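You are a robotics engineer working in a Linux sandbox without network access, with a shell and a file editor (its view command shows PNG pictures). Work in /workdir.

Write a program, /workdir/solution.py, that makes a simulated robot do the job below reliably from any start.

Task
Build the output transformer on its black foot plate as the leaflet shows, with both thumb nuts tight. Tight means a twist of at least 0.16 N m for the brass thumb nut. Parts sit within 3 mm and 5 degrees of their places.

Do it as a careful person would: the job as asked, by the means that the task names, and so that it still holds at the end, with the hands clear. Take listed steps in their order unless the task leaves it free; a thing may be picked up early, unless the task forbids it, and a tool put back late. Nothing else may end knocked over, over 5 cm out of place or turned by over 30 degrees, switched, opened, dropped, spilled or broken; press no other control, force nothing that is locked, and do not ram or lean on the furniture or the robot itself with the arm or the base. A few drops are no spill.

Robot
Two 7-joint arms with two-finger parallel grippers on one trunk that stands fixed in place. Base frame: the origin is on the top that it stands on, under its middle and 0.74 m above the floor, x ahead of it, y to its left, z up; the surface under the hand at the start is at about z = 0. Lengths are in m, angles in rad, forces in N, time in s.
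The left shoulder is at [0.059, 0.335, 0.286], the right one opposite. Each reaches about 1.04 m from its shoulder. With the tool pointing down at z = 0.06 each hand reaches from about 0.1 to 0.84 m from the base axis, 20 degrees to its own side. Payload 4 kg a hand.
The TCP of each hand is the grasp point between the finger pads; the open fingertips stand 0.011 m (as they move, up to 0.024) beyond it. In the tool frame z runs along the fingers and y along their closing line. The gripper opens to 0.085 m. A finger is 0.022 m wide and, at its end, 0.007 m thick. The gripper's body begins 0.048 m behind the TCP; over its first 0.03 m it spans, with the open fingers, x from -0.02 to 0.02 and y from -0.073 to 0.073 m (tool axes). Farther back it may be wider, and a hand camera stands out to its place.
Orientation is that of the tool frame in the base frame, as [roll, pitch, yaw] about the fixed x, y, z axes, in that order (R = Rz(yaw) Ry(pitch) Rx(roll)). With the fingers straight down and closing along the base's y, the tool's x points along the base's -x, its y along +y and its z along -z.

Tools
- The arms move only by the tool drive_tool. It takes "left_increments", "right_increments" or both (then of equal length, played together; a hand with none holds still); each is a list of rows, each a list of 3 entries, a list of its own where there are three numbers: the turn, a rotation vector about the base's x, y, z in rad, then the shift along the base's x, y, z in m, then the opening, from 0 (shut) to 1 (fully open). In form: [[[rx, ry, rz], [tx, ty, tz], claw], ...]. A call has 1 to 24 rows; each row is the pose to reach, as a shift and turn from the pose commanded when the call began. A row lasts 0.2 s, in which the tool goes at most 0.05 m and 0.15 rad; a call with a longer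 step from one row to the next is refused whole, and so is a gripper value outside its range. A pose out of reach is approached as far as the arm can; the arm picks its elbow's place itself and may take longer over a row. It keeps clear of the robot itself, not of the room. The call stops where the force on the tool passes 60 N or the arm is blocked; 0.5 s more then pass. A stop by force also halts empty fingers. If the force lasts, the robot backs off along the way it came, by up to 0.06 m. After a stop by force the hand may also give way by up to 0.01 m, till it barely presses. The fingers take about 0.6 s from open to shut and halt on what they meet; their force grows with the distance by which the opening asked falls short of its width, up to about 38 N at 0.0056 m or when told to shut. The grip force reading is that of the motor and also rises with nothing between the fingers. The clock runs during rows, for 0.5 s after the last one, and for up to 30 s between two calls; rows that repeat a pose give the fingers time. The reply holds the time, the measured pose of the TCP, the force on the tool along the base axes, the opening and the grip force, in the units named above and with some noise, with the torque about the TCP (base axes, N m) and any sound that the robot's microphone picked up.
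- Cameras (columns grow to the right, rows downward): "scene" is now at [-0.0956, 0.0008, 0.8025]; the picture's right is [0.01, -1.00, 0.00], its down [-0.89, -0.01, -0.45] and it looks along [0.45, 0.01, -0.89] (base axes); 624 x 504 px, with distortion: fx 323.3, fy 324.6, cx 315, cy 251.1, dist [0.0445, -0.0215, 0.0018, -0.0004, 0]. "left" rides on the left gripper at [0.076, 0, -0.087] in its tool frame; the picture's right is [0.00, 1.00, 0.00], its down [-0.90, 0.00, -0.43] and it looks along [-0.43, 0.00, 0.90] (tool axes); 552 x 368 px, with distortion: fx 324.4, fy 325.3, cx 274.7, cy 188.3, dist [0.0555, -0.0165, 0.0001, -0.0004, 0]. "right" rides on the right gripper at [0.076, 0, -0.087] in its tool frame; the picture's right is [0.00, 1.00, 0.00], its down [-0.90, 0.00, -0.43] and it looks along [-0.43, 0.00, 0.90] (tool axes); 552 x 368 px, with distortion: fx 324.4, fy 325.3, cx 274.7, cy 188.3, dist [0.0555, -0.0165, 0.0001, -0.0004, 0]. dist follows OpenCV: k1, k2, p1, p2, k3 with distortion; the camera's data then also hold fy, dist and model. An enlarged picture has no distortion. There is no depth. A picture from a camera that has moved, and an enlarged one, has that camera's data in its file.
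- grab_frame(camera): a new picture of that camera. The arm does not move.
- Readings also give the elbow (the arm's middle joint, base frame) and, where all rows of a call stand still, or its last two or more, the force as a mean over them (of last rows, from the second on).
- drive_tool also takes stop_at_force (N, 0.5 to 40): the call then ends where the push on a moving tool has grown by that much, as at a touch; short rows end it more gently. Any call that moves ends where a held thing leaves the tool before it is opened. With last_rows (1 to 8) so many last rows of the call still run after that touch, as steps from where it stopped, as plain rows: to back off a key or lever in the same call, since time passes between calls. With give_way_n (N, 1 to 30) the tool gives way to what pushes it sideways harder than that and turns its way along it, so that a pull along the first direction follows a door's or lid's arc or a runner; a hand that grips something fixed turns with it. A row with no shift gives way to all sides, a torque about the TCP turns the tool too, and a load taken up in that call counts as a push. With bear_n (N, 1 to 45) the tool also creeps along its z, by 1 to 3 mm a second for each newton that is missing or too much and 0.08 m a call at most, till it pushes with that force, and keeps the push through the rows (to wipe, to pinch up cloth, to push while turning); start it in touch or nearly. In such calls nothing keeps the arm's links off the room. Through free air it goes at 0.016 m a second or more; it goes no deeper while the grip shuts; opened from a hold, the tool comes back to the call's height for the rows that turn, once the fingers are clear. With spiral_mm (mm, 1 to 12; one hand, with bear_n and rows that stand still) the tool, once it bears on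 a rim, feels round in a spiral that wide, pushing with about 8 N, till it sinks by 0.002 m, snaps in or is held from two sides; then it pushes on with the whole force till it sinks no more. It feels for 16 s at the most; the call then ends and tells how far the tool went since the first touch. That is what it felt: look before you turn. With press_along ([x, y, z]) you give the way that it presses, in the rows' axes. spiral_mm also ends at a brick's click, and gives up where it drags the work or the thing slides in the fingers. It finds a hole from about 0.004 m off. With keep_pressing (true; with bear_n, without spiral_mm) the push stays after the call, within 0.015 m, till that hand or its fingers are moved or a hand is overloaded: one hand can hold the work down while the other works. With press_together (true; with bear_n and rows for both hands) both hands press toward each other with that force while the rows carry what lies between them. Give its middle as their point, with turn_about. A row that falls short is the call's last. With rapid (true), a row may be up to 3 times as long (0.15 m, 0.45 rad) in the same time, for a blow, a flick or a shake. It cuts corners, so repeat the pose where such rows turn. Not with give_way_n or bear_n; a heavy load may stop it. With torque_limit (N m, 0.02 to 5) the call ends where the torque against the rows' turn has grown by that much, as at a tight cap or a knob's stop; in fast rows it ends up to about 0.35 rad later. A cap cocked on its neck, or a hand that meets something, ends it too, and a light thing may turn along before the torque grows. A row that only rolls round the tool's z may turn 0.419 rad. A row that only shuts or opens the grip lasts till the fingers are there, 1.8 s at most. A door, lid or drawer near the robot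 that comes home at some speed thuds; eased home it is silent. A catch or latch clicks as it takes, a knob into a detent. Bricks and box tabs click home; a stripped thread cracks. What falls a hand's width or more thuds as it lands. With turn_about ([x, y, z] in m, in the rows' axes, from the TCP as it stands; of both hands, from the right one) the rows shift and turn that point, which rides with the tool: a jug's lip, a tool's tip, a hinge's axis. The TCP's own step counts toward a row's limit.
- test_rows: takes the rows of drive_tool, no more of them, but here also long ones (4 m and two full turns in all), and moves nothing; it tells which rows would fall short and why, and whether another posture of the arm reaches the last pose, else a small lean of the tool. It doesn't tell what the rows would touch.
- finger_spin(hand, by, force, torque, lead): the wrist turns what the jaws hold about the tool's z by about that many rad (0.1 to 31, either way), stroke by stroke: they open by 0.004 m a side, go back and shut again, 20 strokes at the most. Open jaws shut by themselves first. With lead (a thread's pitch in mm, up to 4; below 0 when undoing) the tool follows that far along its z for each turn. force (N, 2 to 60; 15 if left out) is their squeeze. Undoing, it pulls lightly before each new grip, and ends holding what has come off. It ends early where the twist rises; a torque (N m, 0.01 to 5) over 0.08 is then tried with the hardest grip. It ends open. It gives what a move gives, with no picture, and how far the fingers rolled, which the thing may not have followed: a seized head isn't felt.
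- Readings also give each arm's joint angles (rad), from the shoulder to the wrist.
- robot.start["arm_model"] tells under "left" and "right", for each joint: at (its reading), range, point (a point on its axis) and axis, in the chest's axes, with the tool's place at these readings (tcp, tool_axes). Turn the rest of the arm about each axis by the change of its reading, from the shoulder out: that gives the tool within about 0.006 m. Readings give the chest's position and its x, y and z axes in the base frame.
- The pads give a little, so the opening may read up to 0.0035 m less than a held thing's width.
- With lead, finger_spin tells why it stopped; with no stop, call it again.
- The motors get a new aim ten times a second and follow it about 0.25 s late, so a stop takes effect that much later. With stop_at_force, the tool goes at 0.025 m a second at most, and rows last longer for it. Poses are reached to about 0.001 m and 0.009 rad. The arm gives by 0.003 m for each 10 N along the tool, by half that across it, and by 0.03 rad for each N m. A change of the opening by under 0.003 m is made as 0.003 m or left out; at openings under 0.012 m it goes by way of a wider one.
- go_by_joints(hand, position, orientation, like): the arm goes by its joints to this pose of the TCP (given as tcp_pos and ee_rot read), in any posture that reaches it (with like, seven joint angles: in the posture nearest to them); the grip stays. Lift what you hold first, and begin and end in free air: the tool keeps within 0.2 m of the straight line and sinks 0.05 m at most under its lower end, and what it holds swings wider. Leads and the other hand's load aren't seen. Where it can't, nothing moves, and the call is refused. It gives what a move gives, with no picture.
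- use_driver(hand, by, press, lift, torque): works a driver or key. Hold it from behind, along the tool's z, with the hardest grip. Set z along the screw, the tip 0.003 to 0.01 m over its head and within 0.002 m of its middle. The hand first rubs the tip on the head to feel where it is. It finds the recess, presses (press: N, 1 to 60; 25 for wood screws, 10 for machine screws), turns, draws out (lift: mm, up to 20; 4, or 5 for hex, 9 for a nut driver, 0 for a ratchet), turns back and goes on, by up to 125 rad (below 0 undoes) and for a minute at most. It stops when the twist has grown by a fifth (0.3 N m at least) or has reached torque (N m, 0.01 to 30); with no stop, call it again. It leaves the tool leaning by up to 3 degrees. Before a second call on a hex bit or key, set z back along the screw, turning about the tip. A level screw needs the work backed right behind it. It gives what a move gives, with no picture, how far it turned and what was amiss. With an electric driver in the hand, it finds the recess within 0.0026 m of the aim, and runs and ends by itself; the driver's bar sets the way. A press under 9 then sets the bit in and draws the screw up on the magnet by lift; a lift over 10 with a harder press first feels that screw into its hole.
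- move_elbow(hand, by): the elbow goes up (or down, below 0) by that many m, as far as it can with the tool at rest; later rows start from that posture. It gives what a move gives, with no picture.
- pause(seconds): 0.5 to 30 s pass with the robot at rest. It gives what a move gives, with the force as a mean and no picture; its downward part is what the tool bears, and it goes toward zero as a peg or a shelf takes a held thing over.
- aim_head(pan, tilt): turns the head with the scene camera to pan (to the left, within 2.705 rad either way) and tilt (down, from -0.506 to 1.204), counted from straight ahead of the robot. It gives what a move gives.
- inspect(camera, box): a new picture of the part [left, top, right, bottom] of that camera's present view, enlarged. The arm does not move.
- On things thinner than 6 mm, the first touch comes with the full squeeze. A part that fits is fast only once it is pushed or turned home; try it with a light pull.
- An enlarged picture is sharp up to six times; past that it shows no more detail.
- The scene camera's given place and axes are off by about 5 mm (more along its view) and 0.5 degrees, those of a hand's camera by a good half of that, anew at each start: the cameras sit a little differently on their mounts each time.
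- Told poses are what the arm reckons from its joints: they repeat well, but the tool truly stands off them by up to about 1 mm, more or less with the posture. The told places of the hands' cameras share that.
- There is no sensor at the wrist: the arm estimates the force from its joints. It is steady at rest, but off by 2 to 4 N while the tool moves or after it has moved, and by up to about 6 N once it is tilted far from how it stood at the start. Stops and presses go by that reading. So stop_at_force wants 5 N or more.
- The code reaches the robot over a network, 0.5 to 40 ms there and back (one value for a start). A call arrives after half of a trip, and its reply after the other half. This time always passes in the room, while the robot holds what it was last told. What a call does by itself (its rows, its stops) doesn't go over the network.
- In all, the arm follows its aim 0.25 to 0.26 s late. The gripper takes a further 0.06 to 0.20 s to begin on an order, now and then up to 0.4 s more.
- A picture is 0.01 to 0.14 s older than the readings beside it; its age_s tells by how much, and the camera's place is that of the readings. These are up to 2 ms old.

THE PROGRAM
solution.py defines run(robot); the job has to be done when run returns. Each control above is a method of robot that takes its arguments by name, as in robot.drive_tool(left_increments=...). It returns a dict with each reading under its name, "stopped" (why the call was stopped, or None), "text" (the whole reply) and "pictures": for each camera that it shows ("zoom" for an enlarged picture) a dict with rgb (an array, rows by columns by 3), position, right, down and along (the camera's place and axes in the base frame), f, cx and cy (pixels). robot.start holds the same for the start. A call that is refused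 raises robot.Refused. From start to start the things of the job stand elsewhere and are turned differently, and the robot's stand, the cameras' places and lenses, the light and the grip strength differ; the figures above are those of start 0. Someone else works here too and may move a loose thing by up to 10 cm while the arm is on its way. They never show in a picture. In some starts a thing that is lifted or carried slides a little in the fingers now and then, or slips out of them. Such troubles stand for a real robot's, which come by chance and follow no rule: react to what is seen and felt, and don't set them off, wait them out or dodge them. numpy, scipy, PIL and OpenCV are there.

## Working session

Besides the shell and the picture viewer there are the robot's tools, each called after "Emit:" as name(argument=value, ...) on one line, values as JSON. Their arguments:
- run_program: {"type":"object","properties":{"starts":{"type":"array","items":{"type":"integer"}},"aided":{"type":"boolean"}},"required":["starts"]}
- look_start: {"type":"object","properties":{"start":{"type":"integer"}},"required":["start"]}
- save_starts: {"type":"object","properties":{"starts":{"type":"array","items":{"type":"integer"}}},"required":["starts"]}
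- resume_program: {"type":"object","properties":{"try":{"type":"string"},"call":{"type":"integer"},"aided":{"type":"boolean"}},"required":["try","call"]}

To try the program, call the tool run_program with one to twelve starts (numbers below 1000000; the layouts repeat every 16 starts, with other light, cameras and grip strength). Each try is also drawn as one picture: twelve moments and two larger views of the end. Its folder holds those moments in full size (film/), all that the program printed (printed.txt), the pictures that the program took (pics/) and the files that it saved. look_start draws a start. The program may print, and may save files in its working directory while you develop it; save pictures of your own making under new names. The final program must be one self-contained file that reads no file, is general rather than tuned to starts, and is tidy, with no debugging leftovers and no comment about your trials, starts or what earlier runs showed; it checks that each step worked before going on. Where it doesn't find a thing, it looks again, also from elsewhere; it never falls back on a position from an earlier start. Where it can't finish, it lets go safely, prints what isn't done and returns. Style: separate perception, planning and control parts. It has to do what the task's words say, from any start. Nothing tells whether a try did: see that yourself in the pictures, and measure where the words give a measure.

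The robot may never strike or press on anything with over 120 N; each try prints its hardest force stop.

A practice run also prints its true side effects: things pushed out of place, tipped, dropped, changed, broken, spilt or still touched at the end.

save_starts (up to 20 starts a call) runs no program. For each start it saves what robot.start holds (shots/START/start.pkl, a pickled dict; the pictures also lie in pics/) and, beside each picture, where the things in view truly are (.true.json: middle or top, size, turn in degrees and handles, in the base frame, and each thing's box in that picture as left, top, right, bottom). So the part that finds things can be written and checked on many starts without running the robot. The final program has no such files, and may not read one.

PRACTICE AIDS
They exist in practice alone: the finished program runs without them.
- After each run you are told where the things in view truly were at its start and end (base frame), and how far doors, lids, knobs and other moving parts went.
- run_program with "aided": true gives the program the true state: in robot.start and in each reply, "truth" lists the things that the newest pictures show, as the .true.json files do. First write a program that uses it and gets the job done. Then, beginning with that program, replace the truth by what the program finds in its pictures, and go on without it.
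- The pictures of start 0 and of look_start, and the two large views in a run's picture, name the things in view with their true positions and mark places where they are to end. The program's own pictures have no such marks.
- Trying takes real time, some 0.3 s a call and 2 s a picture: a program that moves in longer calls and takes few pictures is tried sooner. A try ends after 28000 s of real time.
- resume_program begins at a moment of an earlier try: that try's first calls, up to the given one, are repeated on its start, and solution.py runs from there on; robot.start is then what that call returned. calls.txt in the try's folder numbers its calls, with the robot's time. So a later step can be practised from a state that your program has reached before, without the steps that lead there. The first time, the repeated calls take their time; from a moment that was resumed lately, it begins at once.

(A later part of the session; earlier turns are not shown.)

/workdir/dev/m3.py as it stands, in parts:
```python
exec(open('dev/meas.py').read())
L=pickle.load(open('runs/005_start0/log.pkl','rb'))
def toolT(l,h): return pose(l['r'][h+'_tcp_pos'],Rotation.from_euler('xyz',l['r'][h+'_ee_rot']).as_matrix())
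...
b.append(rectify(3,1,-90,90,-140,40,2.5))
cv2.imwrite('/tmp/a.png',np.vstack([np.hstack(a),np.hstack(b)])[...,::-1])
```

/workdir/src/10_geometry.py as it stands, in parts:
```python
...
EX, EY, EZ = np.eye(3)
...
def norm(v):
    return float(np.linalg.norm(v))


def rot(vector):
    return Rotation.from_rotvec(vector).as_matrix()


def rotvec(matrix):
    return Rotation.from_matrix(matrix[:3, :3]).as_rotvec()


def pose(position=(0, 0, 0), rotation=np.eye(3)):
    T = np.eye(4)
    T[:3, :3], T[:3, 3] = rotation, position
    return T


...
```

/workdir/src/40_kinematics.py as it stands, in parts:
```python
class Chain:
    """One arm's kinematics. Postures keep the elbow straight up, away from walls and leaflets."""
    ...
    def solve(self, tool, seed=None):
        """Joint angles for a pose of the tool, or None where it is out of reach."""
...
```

```bash
cd /workdir
cat > dev/t2.py <<'E'
import pickle,time
def run(robot):
    s=robot.start; LOG=[]
    chest=pose(s['chest position'],np.array(s['chest axes']).T)
    ch={h:Chain(s['arm_model'][h],chest) for h in('left','right')}
    st={'r':s}; truth={}
    def note(r):
        for t in r.get('truth',[]): truth[(t['name'],tuple(t['centre']))]=t
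        return r
    note(s)
    def meas(h): r=st['r']; return pose(r[h+'_tcp_pos'],Rotation.from_euler('xyz',r[h+'_ee_rot']).as_matrix())
    def dn(p,yaw,tilt=0): return pose(p,rot(EZ*yaw)@np.diag([-1.,1,-1])@rot(EY*tilt))
    def gj(h,T):
        q=ch[h].solve(T)
        if q is None: print('no ik',h,T[:3,3].round(3)); return False
        try: st['r']=note(robot.go_by_joints(hand=h,position=T[:3,3].tolist(),orientation=Rotation.from_matrix(T[:3,:3]).as_euler('xyz').tolist(),like=q.tolist()))
        except robot.Refused as e: print('refused',h,T[:3,3].round(3),e); return False
        if st['r']['stopped']: print(st['r']['stopped'])
        return True
    def dr(h,d,n=1,**k):
        st['r']=robot.drive_tool(**{h+'_increments':[[(d[3:]*(i+1)/n).tolist(),(d[:3]*(i+1)/n).tolist(),1] for i in range(n)]},**k)
    def pic(h,tag,X=None,z=1):
        if X is None: r=robot.grab_frame(camera=h); p=r['pictures'][h]; st[h]=p
        else:
            p=st[h]; d=np.array(X)-p['position']; u=p['cx']+p['f']*(d@p['right'])/(d@p['along']); v=p['cy']+p['f']*(d@p['down'])/(d@p['along'])
            H,W=p['rgb'].shape[:2]; w,hh=W/z,H/z; l=np.clip(u-w/2,0,W-w);t=np.clip(v-hh/2,0,H-hh)
            r=robot.inspect(camera=h,box=[int(l),int(t),int(l+w),int(t+hh)]); p=r['pictures']['zoom']
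        note(r); LOG.append(dict(tag=tag,cam=h,pic=p,r={k:v for k,v in st['r'].items() if k not in('pictures','truth','arm_model')}))
    for h in ch: dr(h,np.array([-0.04,0,0.38-meas(h)[2,3],0,0,0]),4)
    gj('left',dn([0.25,0.6,0.38],2.6)); gj('right',dn([0.34,-0.29,0.38],-1.57))
    pic('scene','wide0')
    c=[t['centre'] for t in truth.values() if t['name']=='steel clamp'][0]; B=np.array([c[0]-0.075,c[1]-0.09,0])
    st['r']=robot.aim_head(pan=float(math.atan2(B[1],0.4)*0.5),tilt=1.15)
    pic('scene','wide')
    for dx in(-0.2,0.13):
        for dy in(-0.27,0,0.27): pic('scene','tile',B+[dx,dy,0],3.6*323/st['scene']['f']*np.linalg.norm(B+[dx,dy,0]-st['scene']['position'])/0.9)
    F=B+[-0.06,0,0.02]
    def look(h,X,yaw,tilt,dist,z,tag,off=(0,0,0),wide=False):
        Rt=dn([0,0,0],yaw,tilt)[:3,:3]; ray=rot(EY*-0.40)@EZ
        if not gj(h,pose(X-Rt@(np.array([.076,0,-.087])+dist*ray+off),Rt)): return
        pic(h,tag+'w')
        if z: pic(h,tag,X,z)
    for h,sg in(('right',-1),('left',1)):
        d=F-ch[h].shoulder; a=math.atan2(d[1],d[0])
        look(h,F,a+sg*1.2,0,0.33,2.2,'cal')
        look(h,F,a+sg*1.2,0,0.26,1.9,'cal',off=(0.04,0.05,0))
        look(h,F,a+sg*2.4,0.3,0.25,1.9,'cal')
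        look(h,F,a+sg*3.6,-0.25,0.27,1.9,'cal')
        look(h,F,a+sg*4.4,0,0.25,1.9,'cal')
        for X in ([B+[-0.17,0.3,0],B+[0.05,0.3,0],B+[-0.27,0.28,0]] if h=='left' else [B+[-0.15,-0.2,0],B+[0.08,-0.24,0]]):
            d=X-ch[h].shoulder; a=math.atan2(d[1],d[0])
            if np.linalg.norm(d[:2])<0.25: look(h,X,a+sg*3.0,0,0.42,0,'over')
            else: look(h,X,a+sg*1.8,0.2,0.42,0,'over')
        gj(h,dn([0.25,0.6,0.38],2.6) if h=='left' else dn([0.34,-0.29,0.38],-1.57))
    pickle.dump(dict(log=LOG,truth=list(truth.values()),B=B,start=s),open('log.pkl','wb'))
E
cat src/10_geometry.py src/40_kinematics.py dev/t2.py > solution.py
```

```text
(no output)
```

Emit:
run_program(starts=[4,8], aided=true)

```text
start 4: the program ran to its end; ended at 81 s after 52 calls; force stops 0; side effects: none; picture: runs/007_start4/film.png
truly, at the start (base frame, m): three-legged core middle [0.226, 0.21, 0.037], turned 109.0 degrees; insulating washer middle [0.275, -0.067, 0.024], turned -90.0 degrees; insulating washer middle [0.36, -0.067, 0.024], turned -90.0 degrees; yellow coil middle [0.333, 0.5, 0.015], turned -73.0 degrees; insulating washer middle [0.445, -0.067, 0.024], turned -90.0 degrees; red coil middle [0.266, 0.343, 0.015], turned -28.0 degrees; core bar middle [0.47, 0.523, 0.007], turned 5.0 degrees; steel clamp middle [0.435, 0.285, 0.022], turned -90.0 degrees; ceramic spacer middle [0.481, -0.158, 0.008], turned 138.0 degrees; ceramic spacer middle [0.15, -0.046, 0.008], turned 140.0 degrees; brown terminal board middle [0.435, 0.105, 0.028], turned -90.0 degrees; brass thumb nut middle [0.425, -0.006, 0.016], turned -78.0 degrees; brass thumb nut middle [0.376, -0.009, 0.016], turned -5.0 degrees; transformer leaflet middle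 [0.621, 0.223, 0.133], turned -91.0 degrees; transformer kit board middle [0.36, 0.195, 0.012], turned -90.0 degrees; black foot plate middle [0.3, 0.195, 0.063], turned -90.0 degrees
truly, at the end (base frame, m): three-legged core middle [0.226, 0.21, 0.037], turned 109.0 degrees; insulating washer middle [0.275, -0.067, 0.024], turned -90.0 degrees; red coil middle [0.15, 0.484, 0.006], turned -142.0 degrees; insulating washer middle [0.36, -0.067, 0.024], turned -90.0 degrees; yellow coil middle [0.333, 0.5, 0.015], turned -73.0 degrees; insulating washer middle [0.445, -0.067, 0.024], turned -90.0 degrees; red coil middle [0.266, 0.343, 0.015], turned -28.0 degrees; core bar middle [0.47, 0.523, 0.007], turned 5.0 degrees; steel clamp middle [0.435, 0.285, 0.022], turned -90.0 degrees; ceramic spacer middle [0.481, -0.158, 0.008], turned 138.0 degrees; ceramic spacer middle [0.15, -0.046, 0.008], turned 140.0 degrees; brown terminal board middle [0.435, 0.105, 0.028], turned -90.0 degrees; brass thumb nut middle [0.425, -0.006, 0.016], turned -78.0 degrees; brass thumb nut middle [0.376, -0.009, 0.016], turned -5.0 degrees; bulged capacitor middle [0.25, 0.61, 0.035], turned -90.0 degrees; yellow duster middle [0.295, -0.256, 0.018], its own corners [[0.342, -0.23, 0.001], [0.383, -0.307, 0.012], [0.207, -0.263, 0.001], [0.188, -0.183, 0.002]], 24% lying open
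no ik right [0.353 0.239 0.169]

start 8: the program ran to its end; ended at 83 s after 52 calls; force stops 0; side effects: none; picture: runs/007_start8/film.png
truly, at the start (base frame, m): three-legged core middle [0.219, 0.433, 0.037], turned -149.0 degrees; insulating washer middle [0.225, -0.067, 0.024], turned -90.0 degrees; insulating washer middle [0.31, -0.067, 0.024], turned -90.0 degrees; yellow coil middle [0.459, 0.477, 0.012], turned -92.0 degrees; insulating washer middle [0.395, -0.067, 0.024], turned -90.0 degrees; red coil middle [0.343, 0.547, 0.006], turned 64.0 degrees; core bar middle [0.463, 0.329, 0.011], turned -90.0 degrees; steel clamp middle [0.385, 0.285, 0.022], turned -90.0 degrees; ceramic spacer middle [0.38, -0.126, 0.007], turned -180.0 degrees; ceramic spacer middle [0.457, 0.163, 0.008], turned -84.0 degrees; brown terminal board middle [0.385, 0.105, 0.028], turned -90.0 degrees; brass thumb nut middle [0.219, 0.083, 0.016], turned -122.0 degrees; brass thumb nut middle [0.342, 0.269, 0.016], turned 79.0 degrees; power supply leaflet middle [0.528, 0.795, 0.133], turned -90.0 degrees; steel thumb nut middle [0.195, 0.733, 0.119], turned -90.0 degrees; small plywood block middle [0.2, 0.61, 0.009], turned -90.0 degrees
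truly, at the end (base frame, m): three-legged core middle [0.219, 0.433, 0.037], turned -149.0 degrees; insulating washer middle [0.225, -0.067, 0.024], turned -90.0 degrees; red coil middle [0.175, 0.519, 0.012], turned 67.0 degrees; insulating washer middle [0.31, -0.067, 0.024], turned -90.0 degrees; yellow coil middle [0.459, 0.477, 0.012], turned -92.0 degrees; insulating washer middle [0.395, -0.067, 0.024], turned -90.0 degrees; red coil middle [0.343, 0.547, 0.006], turned 64.0 degrees; core bar middle [0.463, 0.329, 0.011], turned -90.0 degrees; steel clamp middle [0.385, 0.285, 0.022], turned -90.0 degrees; ceramic spacer middle [0.38, -0.126, 0.007], turned -180.0 degrees; ceramic spacer middle [0.457, 0.163, 0.008], turned -84.0 degrees; brown terminal board middle [0.385, 0.105, 0.028], turned -90.0 degrees; brass thumb nut middle [0.219, 0.083, 0.016], turned -122.0 degrees; brass thumb nut middle [0.342, 0.269, 0.016], turned 79.0 degrees; bulged capacitor middle [0.2, 0.61, 0.035], turned -90.0 degrees; green capacitor cover middle [0.195, 0.815, 0.081], turned -90.0 degrees
no ik left [0.246 0.216 0.163]
```

```bash
cd /workdir; cat > dev/showlog.py <<'E'
import pickle,sys,cv2,numpy as np
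d=pickle.load(open(sys.argv[1]+'/log.pkl','rb')); L=d['log'] if isinstance(d,dict) else d
tags=sys.argv[2].split(','); cols=int(sys.argv[3]); w=int(sys.argv[4]) if len(sys.argv)>4 else 400
ims=[]
for i,l in enumerate(L):
    if l['tag'] in tags or str(i) in tags:
        a=l['pic']['rgb']; s=min(w/a.shape[1],w*.75/a.shape[0]); a=cv2.resize(a,None,fx=s,fy=s,interpolation=cv2.INTER_AREA); b=np.zeros((int(w*.75)+1,w+1,3),np.uint8); b[:a.shape[0],:a.shape[1]]=a
        cv2.putText(b,f"{i} {l['tag']}",(2,12),0,.45,(255,0,255)); ims.append(b)
while len(ims)%cols: ims.append(ims[0]*0)
cv2.imwrite('/tmp/a.png',np.vstack([np.hstack(ims[i:i+cols]) for i in range(0,len(ims),cols)])[...,::-1])
E
python3 dev/showlog.py runs/007_start8 wide,tile,overw 4 400
```

```text
(no output)
```

View /tmp/a.png

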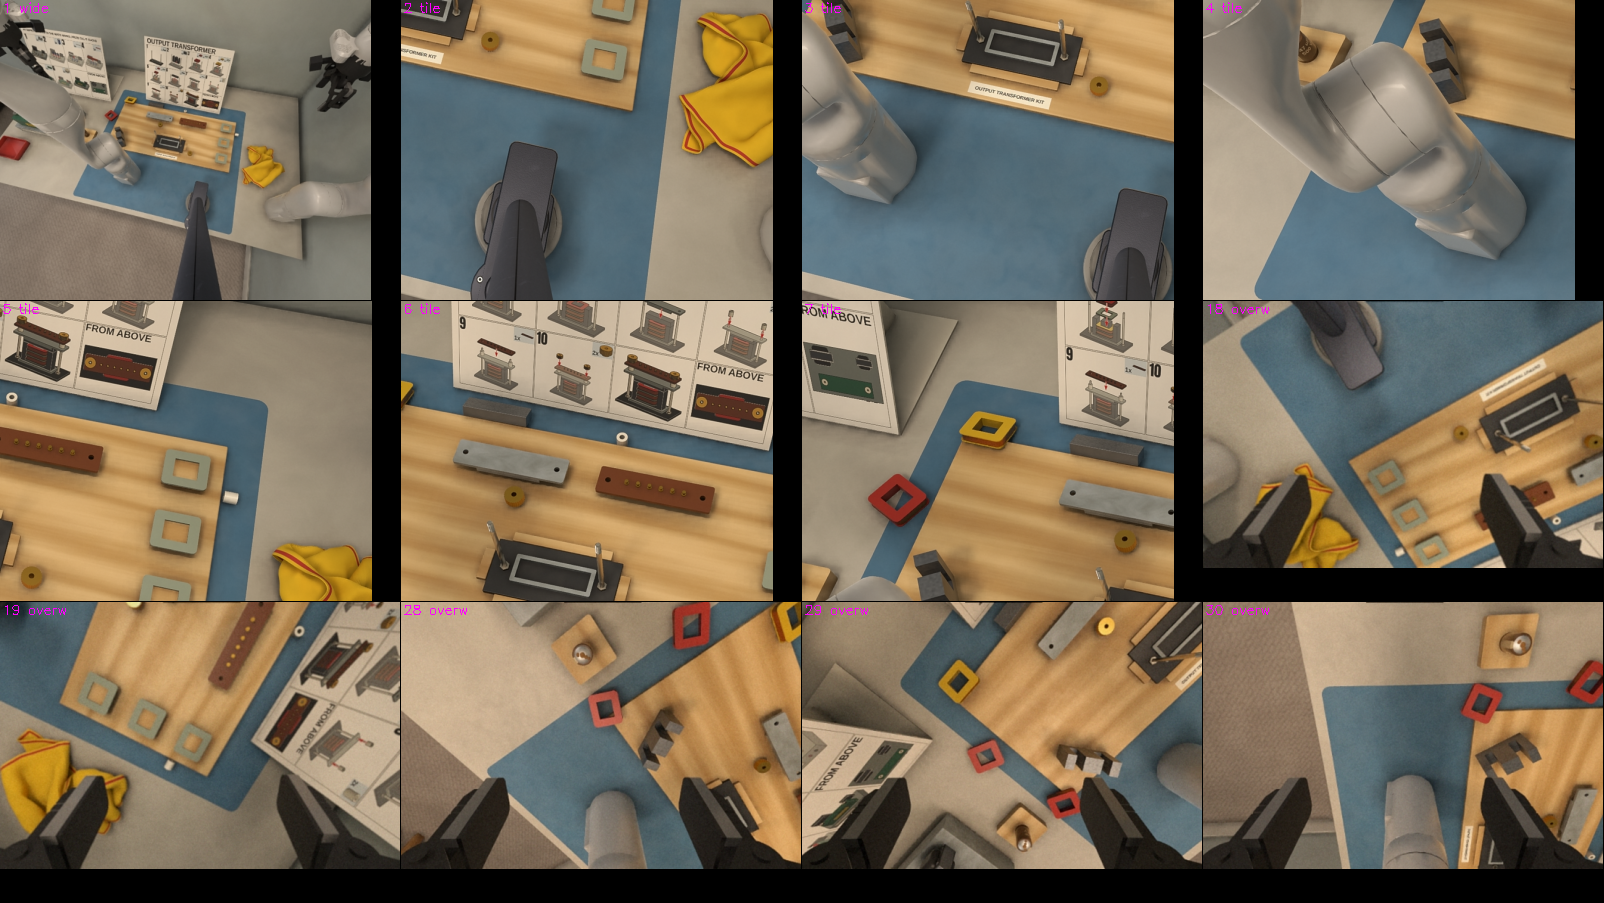

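Emit:
run_program(starts=[0,1,3,6,7,10,11,14], aided=true)

```text
start 0: the program ran to its end; ended at 80 s after 55 calls; force stops 0; side effects: none; picture: runs/008_start0/film.png
truly, at the start (base frame, m): three-legged core middle [0.301, 0.184, 0.037], turned 155.0 degrees; insulating washer middle [0.225, -0.317, 0.024], turned -90.0 degrees; red coil middle [0.531, 0.235, 0.006], turned -120.0 degrees; insulating washer middle [0.31, -0.317, 0.024], turned -90.0 degrees; yellow coil middle [0.054, 0.202, 0.006], turned 60.0 degrees; insulating washer middle [0.395, -0.317, 0.024], turned -90.0 degrees; red coil middle [0.317, 0.263, 0.013], turned 103.0 degrees; core bar middle [0.162, -0.055, 0.014], turned 52.0 degrees; steel clamp middle [0.385, 0.035, 0.022], turned -90.0 degrees; ceramic spacer middle [0.336, 0.036, 0.017], turned -176.0 degrees; ceramic spacer middle [0.263, 0.045, 0.017], turned 64.0 degrees; brown terminal board middle [0.385, -0.145, 0.028], turned -90.0 degrees; brass thumb nut middle [0.154, -0.154, 0.007], turned 141.0 degrees; brass thumb nut middle [0.337, -0.173, 0.016], turned -123.0 degrees; transformer leaflet middle [0.581, -0.075, 0.133], turned -92.0 degrees; bulged capacitor middle [0.2, 0.36, 0.035], turned -90.0 degrees
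truly, at the end (base frame, m): three-legged core middle [0.301, 0.184, 0.037], turned 155.0 degrees; insulating washer middle [0.225, -0.317, 0.024], turned -90.0 degrees; red coil middle [0.531, 0.235, 0.006], turned -120.0 degrees; insulating washer middle [0.31, -0.317, 0.024], turned -90.0 degrees; yellow coil middle [0.054, 0.202, 0.006], turned 60.0 degrees; insulating washer middle [0.395, -0.317, 0.024], turned -90.0 degrees; red coil middle [0.317, 0.263, 0.013], turned 103.0 degrees; core bar middle [0.162, -0.055, 0.014], turned 52.0 degrees; steel clamp middle [0.385, 0.035, 0.022], turned -90.0 degrees; ceramic spacer middle [0.336, 0.036, 0.017], turned -176.0 degrees; ceramic spacer middle [0.263, 0.045, 0.017], turned 64.0 degrees; brown terminal board middle [0.385, -0.145, 0.028], turned -90.0 degrees; brass thumb nut middle [0.154, -0.154, 0.007], turned 141.0 degrees; brass thumb nut middle [0.337, -0.173, 0.016], turned -123.0 degrees; steel thumb nut middle [0.195, 0.483, 0.119], turned -90.0 degrees; green capacitor cover middle [0.195, 0.565, 0.081], turned -90.0 degrees

start 1: the program ran to its end; ended at 78 s after 55 calls; force stops 0; side effects: none; picture: runs/008_start1/film.png
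truly, at the start (base frame, m): three-legged core middle [0.249, 0.181, 0.037], turned 142.0 degrees; insulating washer middle [0.275, -0.267, 0.024], turned -90.0 degrees; red coil middle [0.344, 0.349, 0.006], turned -16.0 degrees; insulating washer middle [0.36, -0.267, 0.024], turned -90.0 degrees; yellow coil middle [0.352, 0.151, 0.015], turned 9.0 degrees; insulating washer middle [0.445, -0.267, 0.024], turned -90.0 degrees; red coil middle [0.472, 0.212, 0.015], turned -168.0 degrees; core bar middle [0.105, 0.197, 0.007], turned 49.0 degrees; steel clamp middle [0.435, 0.085, 0.022], turned -90.0 degrees; ceramic spacer middle [0.312, -0.36, 0.008], turned -15.0 degrees; ceramic spacer middle [0.245, -0.16, 0.017], turned 47.0 degrees; brown terminal board middle [0.435, -0.095, 0.028], turned -90.0 degrees; brass thumb nut middle [0.291, -0.126, 0.016], turned 12.0 degrees; brass thumb nut middle [0.212, 0.069, 0.011], turned -160.0 degrees; transformer leaflet middle [0.624, 0.03, 0.133], turned -90.0 degrees; transformer kit board middle [0.36, -0.005, 0.012], turned -90.0 degrees
truly, at the end (base frame, m): three-legged core middle [0.249, 0.181, 0.037], turned 142.0 degrees; insulating washer middle [0.275, -0.267, 0.024], turned -90.0 degrees; red coil middle [0.344, 0.349, 0.006], turned -16.0 degrees; insulating washer middle [0.36, -0.267, 0.024], turned -90.0 degrees; yellow coil middle [0.352, 0.151, 0.015], turned 9.0 degrees; insulating washer middle [0.445, -0.267, 0.024], turned -90.0 degrees; red coil middle [0.472, 0.212, 0.015], turned -168.0 degrees; core bar middle [0.105, 0.197, 0.007], turned 49.0 degrees; steel clamp middle [0.435, 0.085, 0.022], turned -90.0 degrees; ceramic spacer middle [0.312, -0.36, 0.008], turned -15.0 degrees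; ceramic spacer middle [0.245, -0.16, 0.017], turned 47.0 degrees; brown terminal board middle [0.435, -0.095, 0.028], turned -90.0 degrees; brass thumb nut middle [0.291, -0.126, 0.016], turned 12.0 degrees; brass thumb nut middle [0.212, 0.069, 0.011], turned -160.0 degrees; steel thumb nut middle [0.245, 0.533, 0.119], turned -90.0 degrees; green capacitor cover middle [0.245, 0.615, 0.081], turned -90.0 degrees

start 3: the program ran to its end; ended at 85 s after 52 calls; force stops 0; side effects: none; picture: runs/008_start3/film.png
truly, at the start (base frame, m): three-legged core middle [0.371, 0.543, 0.033], turned 121.0 degrees; insulating washer middle [0.275, -0.067, 0.024], turned -90.0 degrees; red coil middle [0.275, 0.461, 0.015], turned -90.0 degrees; insulating washer middle [0.36, -0.067, 0.024], turned -90.0 degrees; yellow coil middle [0.419, 0.412, 0.015], turned -90.0 degrees; insulating washer middle [0.445, -0.067, 0.024], turned -90.0 degrees; red coil middle [0.202, 0.448, 0.011], turned 81.0 degrees; core bar middle [0.317, 0.375, 0.016], turned 103.0 degrees; steel clamp middle [0.435, 0.285, 0.022], turned -90.0 degrees; ceramic spacer middle [0.17, 0.266, 0.008], turned -155.0 degrees; ceramic spacer middle [0.167, -0.029, 0.008], turned -175.0 degrees; brown terminal board middle [0.435, 0.105, 0.028], turned -90.0 degrees; brass thumb nut middle [0.327, -0.148, 0.007], turned 108.0 degrees; brass thumb nut middle [0.215, -0.143, 0.007], turned 79.0 degrees; transformer kit board middle [0.36, 0.195, 0.012], turned -90.0 degrees; black foot plate middle [0.3, 0.195, 0.063], turned -90.0 degrees
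truly, at the end (base frame, m): three-legged core middle [0.371, 0.543, 0.033], turned 121.0 degrees; insulating washer middle [0.275, -0.067, 0.024], turned -90.0 degrees; red coil middle [0.275, 0.461, 0.015], turned -90.0 degrees; insulating washer middle [0.36, -0.067, 0.024], turned -90.0 degrees; yellow coil middle [0.419, 0.412, 0.015], turned -90.0 degrees; insulating washer middle [0.445, -0.067, 0.024], turned -90.0 degrees; red coil middle [0.202, 0.448, 0.011], turned 81.0 degrees; core bar middle [0.317, 0.375, 0.016], turned 103.0 degrees; steel clamp middle [0.435, 0.285, 0.022], turned -90.0 degrees; ceramic spacer middle [0.17, 0.266, 0.008], turned -155.0 degrees; ceramic spacer middle [0.167, -0.029, 0.008], turned -175.0 degrees; brown terminal board middle [0.435, 0.105, 0.028], turned -90.0 degrees; brass thumb nut middle [0.327, -0.148, 0.007], turned 108.0 degrees; brass thumb nut middle [0.215, -0.143, 0.007], turned 79.0 degrees; bulged capacitor middle [0.25, 0.61, 0.035], turned -90.0 degrees; yellow duster middle [0.295, -0.256, 0.018], its own corners [[0.342, -0.23, 0.001], [0.383, -0.307, 0.012], [0.207, -0.263, 0.001], [0.188, -0.182, 0.002]], 24% lying open
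no ik right [0.353 0.239 0.169]

start 6: the program ran to its end; ended at 77 s after 55 calls; force stops 0; side effects: none; picture: runs/008_start6/film.png
truly, at the start (base frame, m): three-legged core middle [0.186, -0.008, 0.033], turned -132.0 degrees; insulating washer middle [0.275, -0.167, 0.024], turned -90.0 degrees; red coil middle [0.251, 0.368, 0.015], turned 111.0 degrees; insulating washer middle [0.36, -0.167, 0.024], turned -90.0 degrees; yellow coil middle [0.402, 0.422, 0.011], turned -101.0 degrees; insulating washer middle [0.445, -0.167, 0.024], turned -90.0 degrees; red coil middle [0.475, 0.359, 0.015], turned -111.0 degrees; core bar middle [0.496, 0.255, 0.016], turned 75.0 degrees; steel clamp middle [0.435, 0.185, 0.022], turned -90.0 degrees; ceramic spacer middle [0.299, -0.253, 0.008], turned -168.0 degrees; ceramic spacer middle [0.56, -0.176, 0.008], turned -82.0 degrees; brown terminal board middle [0.435, 0.005, 0.028], turned -90.0 degrees; brass thumb nut middle [0.493, -0.074, 0.016], turned 128.0 degrees; brass thumb nut middle [0.169, 0.169, 0.007], turned 175.0 degrees; transformer kit board middle [0.36, 0.095, 0.012], turned -90.0 degrees; black foot plate middle [0.3, 0.095, 0.063], turned -90.0 degrees
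truly, at the end (base frame, m): three-legged core middle [0.186, -0.008, 0.033], turned -132.0 degrees; insulating washer middle [0.275, -0.167, 0.024], turned -90.0 degrees; red coil middle [0.251, 0.368, 0.015], turned 111.0 degrees; insulating washer middle [0.36, -0.167, 0.024], turned -90.0 degrees; yellow coil middle [0.402, 0.422, 0.011], turned -101.0 degrees; insulating washer middle [0.445, -0.167, 0.024], turned -90.0 degrees; red coil middle [0.475, 0.359, 0.015], turned -111.0 degrees; core bar middle [0.496, 0.255, 0.016], turned 75.0 degrees; steel clamp middle [0.435, 0.185, 0.022], turned -90.0 degrees; ceramic spacer middle [0.299, -0.253, 0.008], turned -168.0 degrees; ceramic spacer middle [0.56, -0.176, 0.008], turned -82.0 degrees; brown terminal board middle [0.435, 0.005, 0.028], turned -90.0 degrees; brass thumb nut middle [0.493, -0.074, 0.016], turned 128.0 degrees; brass thumb nut middle [0.169, 0.169, 0.007], turned 175.0 degrees; green capacitor cover middle [0.245, 0.715, 0.081], turned -90.0 degrees; bulged capacitor middle [0.25, 0.51, 0.035], turned -90.0 degrees

start 7: the program ran to its end; ended at 87 s after 55 calls; force stops 0; side effects: none; picture: runs/008_start7/film.png
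truly, at the start (base frame, m): three-legged core middle [0.132, 0.068, 0.012], turned 92.0 degrees; insulating washer middle [0.225, -0.117, 0.024], turned -90.0 degrees; red coil middle [0.155, 0.235, 0.011], turned 91.0 degrees; insulating washer middle [0.31, -0.117, 0.024], turned -90.0 degrees; yellow coil middle [0.26, 0.395, 0.015], turned 26.0 degrees; insulating washer middle [0.395, -0.117, 0.024], turned -90.0 degrees; red coil middle [0.321, 0.499, 0.006], turned -50.0 degrees; core bar middle [0.441, 0.407, 0.016], turned 136.0 degrees; steel clamp middle [0.385, 0.235, 0.022], turned -90.0 degrees; ceramic spacer middle [0.215, 0.242, 0.017], turned 164.0 degrees; ceramic spacer middle [0.423, -0.2, 0.008], turned -122.0 degrees; brown terminal board middle [0.385, 0.055, 0.028], turned -90.0 degrees; brass thumb nut middle [0.176, 0.156, 0.016], turned 18.0 degrees; brass thumb nut middle [0.436, -0.025, 0.016], turned 22.0 degrees; transformer kit board middle [0.31, 0.145, 0.012], turned -90.0 degrees; transformer leaflet middle [0.596, 0.158, 0.133], turned -89.0 degrees
truly, at the end (base frame, m): three-legged core middle [0.132, 0.068, 0.012], turned 92.0 degrees; insulating washer middle [0.225, -0.117, 0.024], turned -90.0 degrees; red coil middle [0.155, 0.235, 0.011], turned 91.0 degrees; insulating washer middle [0.31, -0.117, 0.024], turned -90.0 degrees; yellow coil middle [0.26, 0.395, 0.015], turned 26.0 degrees; insulating washer middle [0.395, -0.117, 0.024], turned -90.0 degrees; red coil middle [0.321, 0.499, 0.006], turned -50.0 degrees; core bar middle [0.441, 0.407, 0.016], turned 136.0 degrees; steel clamp middle [0.385, 0.235, 0.022], turned -90.0 degrees; ceramic spacer middle [0.215, 0.242, 0.017], turned 164.0 degrees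; ceramic spacer middle [0.423, -0.2, 0.008], turned -122.0 degrees; brown terminal board middle [0.385, 0.055, 0.028], turned -90.0 degrees; brass thumb nut middle [0.176, 0.156, 0.016], turned 18.0 degrees; brass thumb nut middle [0.436, -0.025, 0.016], turned 22.0 degrees; green capacitor cover middle [0.195, 0.765, 0.081], turned -90.0 degrees; bulged capacitor middle [0.2, 0.56, 0.035], turned -90.0 degrees

start 10: the program ran to its end; ended at 84 s after 52 calls; force stops 0; side effects: none; picture: runs/008_start10/film.png
truly, at the start (base frame, m): three-legged core middle [0.253, 0.334, 0.037], turned -36.0 degrees; insulating washer middle [0.225, -0.067, 0.024], turned -90.0 degrees; red coil middle [-0.005, 0.42, 0.006], turned 19.0 degrees; insulating washer middle [0.31, -0.067, 0.024], turned -90.0 degrees; yellow coil middle [0.16, 0.29, 0.013], turned -32.0 degrees; insulating washer middle [0.395, -0.067, 0.024], turned -90.0 degrees; red coil middle [0.395, 0.461, 0.015], turned -90.0 degrees; core bar middle [0.367, 0.554, 0.007], turned -151.0 degrees; steel clamp middle [0.385, 0.285, 0.022], turned -90.0 degrees; ceramic spacer middle [0.445, -0.058, 0.017], turned 0.0 degrees; ceramic spacer middle [0.178, 0.076, 0.017], turned -117.0 degrees; brown terminal board middle [0.385, 0.105, 0.028], turned -90.0 degrees; brass thumb nut middle [0.32, 0.042, 0.016], turned -70.0 degrees; brass thumb nut middle [0.1, -0.032, 0.007], turned 122.0 degrees; steel thumb nut middle [0.195, 0.733, 0.119], turned -90.0 degrees; power supply leaflet middle [0.529, 0.795, 0.133], turned -90.0 degrees
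truly, at the end (base frame, m): three-legged core middle [0.253, 0.334, 0.037], turned -36.0 degrees; insulating washer middle [0.225, -0.067, 0.024], turned -90.0 degrees; red coil middle [-0.005, 0.42, 0.006], turned 19.0 degrees; insulating washer middle [0.31, -0.067, 0.024], turned -90.0 degrees; yellow coil middle [0.16, 0.29, 0.013], turned -32.0 degrees; insulating washer middle [0.395, -0.067, 0.024], turned -90.0 degrees; red coil middle [0.395, 0.461, 0.015], turned -90.0 degrees; core bar middle [0.367, 0.554, 0.007], turned -151.0 degrees; steel clamp middle [0.385, 0.285, 0.022], turned -90.0 degrees; ceramic spacer middle [0.445, -0.058, 0.017], turned 0.0 degrees; ceramic spacer middle [0.178, 0.076, 0.017], turned -117.0 degrees; brown terminal board middle [0.385, 0.105, 0.028], turned -90.0 degrees; brass thumb nut middle [0.32, 0.042, 0.016], turned -70.0 degrees; brass thumb nut middle [0.1, -0.032, 0.007], turned 122.0 degrees; bulged capacitor middle [0.2, 0.61, 0.035], turned -90.0 degrees; green capacitor cover middle [0.195, 0.815, 0.081], turned -90.0 degrees
no ik left [0.246 0.217 0.163]

start 11: the program ran to its end; ended at 77 s after 55 calls; force stops 0; side effects: none; picture: runs/008_start11/film.png
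truly, at the start (base frame, m): three-legged core middle [0.561, 0.3, 0.028], turned -111.0 degrees; insulating washer middle [0.275, -0.267, 0.024], turned -90.0 degrees; red coil middle [0.14, 0.07, 0.006], turned 115.0 degrees; insulating washer middle [0.36, -0.267, 0.024], turned -90.0 degrees; yellow coil middle [0.245, 0.155, 0.015], turned -6.0 degrees; insulating washer middle [0.445, -0.267, 0.024], turned -90.0 degrees; red coil middle [0.468, 0.239, 0.015], turned -95.0 degrees; core bar middle [0.425, 0.324, 0.007], turned 1.0 degrees; steel clamp middle [0.435, 0.085, 0.022], turned -90.0 degrees; brown terminal board middle [0.435, -0.095, 0.028], turned -90.0 degrees; brass thumb nut middle [0.354, -0.113, 0.016], turned 146.0 degrees; brass thumb nut middle [0.509, -0.218, 0.009], turned 70.0 degrees; transformer leaflet middle [0.635, -0.005, 0.133], turned -90.0 degrees; transformer kit board middle [0.36, -0.005, 0.012], turned -90.0 degrees; black foot plate middle [0.3, -0.005, 0.063], turned -90.0 degrees; yellow duster middle [0.295, -0.456, 0.018], its own corners [[0.342, -0.43, 0.001], [0.383, -0.507, 0.012], [0.207, -0.463, 0.001], [0.188, -0.382, 0.002]], 24% lying open
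truly, at the end (base frame, m): three-legged core middle [0.561, 0.3, 0.028], turned -111.0 degrees; insulating washer middle [0.275, -0.267, 0.024], turned -90.0 degrees; red coil middle [0.14, 0.07, 0.006], turned 115.0 degrees; insulating washer middle [0.36, -0.267, 0.024], turned -90.0 degrees; yellow coil middle [0.245, 0.155, 0.015], turned -6.0 degrees; insulating washer middle [0.445, -0.267, 0.024], turned -90.0 degrees; red coil middle [0.468, 0.239, 0.015], turned -95.0 degrees; core bar middle [0.425, 0.324, 0.007], turned 1.0 degrees; steel clamp middle [0.435, 0.085, 0.022], turned -90.0 degrees; ceramic spacer middle [0.326, -0.189, 0.017], turned 117.0 degrees; ceramic spacer middle [0.23, -0.014, 0.017], turned -81.0 degrees; brown terminal board middle [0.435, -0.095, 0.028], turned -90.0 degrees; brass thumb nut middle [0.354, -0.113, 0.016], turned 146.0 degrees; brass thumb nut middle [0.509, -0.218, 0.009], turned 70.0 degrees; steel thumb nut middle [0.245, 0.533, 0.119], turned -90.0 degrees; green capacitor cover middle [0.245, 0.615, 0.081], turned -90.0 degrees

start 14: the program ran to its end; ended at 77 s after 55 calls; force stops 0; side effects: none; picture: runs/008_start14/film.png
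truly, at the start (base frame, m): three-legged core middle [0.578, 0.283, 0.028], turned -86.0 degrees; insulating washer middle [0.275, -0.267, 0.024], turned -90.0 degrees; red coil middle [0.412, 0.351, 0.006], turned -22.0 degrees; insulating washer middle [0.36, -0.267, 0.024], turned -90.0 degrees; yellow coil middle [0.082, 0.177, 0.006], turned 138.0 degrees; insulating washer middle [0.445, -0.267, 0.024], turned -90.0 degrees; red coil middle [0.42, 0.235, 0.015], turned -22.0 degrees; core bar middle [0.195, 0.111, 0.012], turned -54.0 degrees; steel clamp middle [0.435, 0.085, 0.022], turned -90.0 degrees; ceramic spacer middle [0.223, -0.142, 0.017], turned 144.0 degrees; ceramic spacer middle [0.512, -0.144, 0.008], turned -101.0 degrees; brown terminal board middle [0.435, -0.095, 0.028], turned -90.0 degrees; brass thumb nut middle [0.232, -0.051, 0.016], turned 103.0 degrees; brass thumb nut middle [0.508, -0.199, 0.011], turned -20.0 degrees; transformer kit board middle [0.36, -0.005, 0.012], turned -90.0 degrees; transformer leaflet middle [0.635, -0.005, 0.133], turned -90.0 degrees
truly, at the end (base frame, m): three-legged core middle [0.578, 0.283, 0.028], turned -86.0 degrees; insulating washer middle [0.275, -0.267, 0.024], turned -90.0 degrees; red coil middle [0.412, 0.351, 0.006], turned -22.0 degrees; insulating washer middle [0.36, -0.267, 0.024], turned -90.0 degrees; yellow coil middle [0.082, 0.177, 0.006], turned 138.0 degrees; insulating washer middle [0.445, -0.267, 0.024], turned -90.0 degrees; red coil middle [0.42, 0.235, 0.015], turned -22.0 degrees; core bar middle [0.195, 0.111, 0.012], turned -54.0 degrees; steel clamp middle [0.435, 0.085, 0.022], turned -90.0 degrees; ceramic spacer middle [0.223, -0.142, 0.017], turned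 144.0 degrees; ceramic spacer middle [0.512, -0.144, 0.008], turned -101.0 degrees; brown terminal board middle [0.435, -0.095, 0.028], turned -90.0 degrees; brass thumb nut middle [0.232, -0.051, 0.016], turned 103.0 degrees; brass thumb nut middle [0.508, -0.199, 0.011], turned -20.0 degrees; steel thumb nut middle [0.245, 0.533, 0.119], turned -90.0 degrees; green capacitor cover middle [0.245, 0.615, 0.081], turned -90.0 degrees
```

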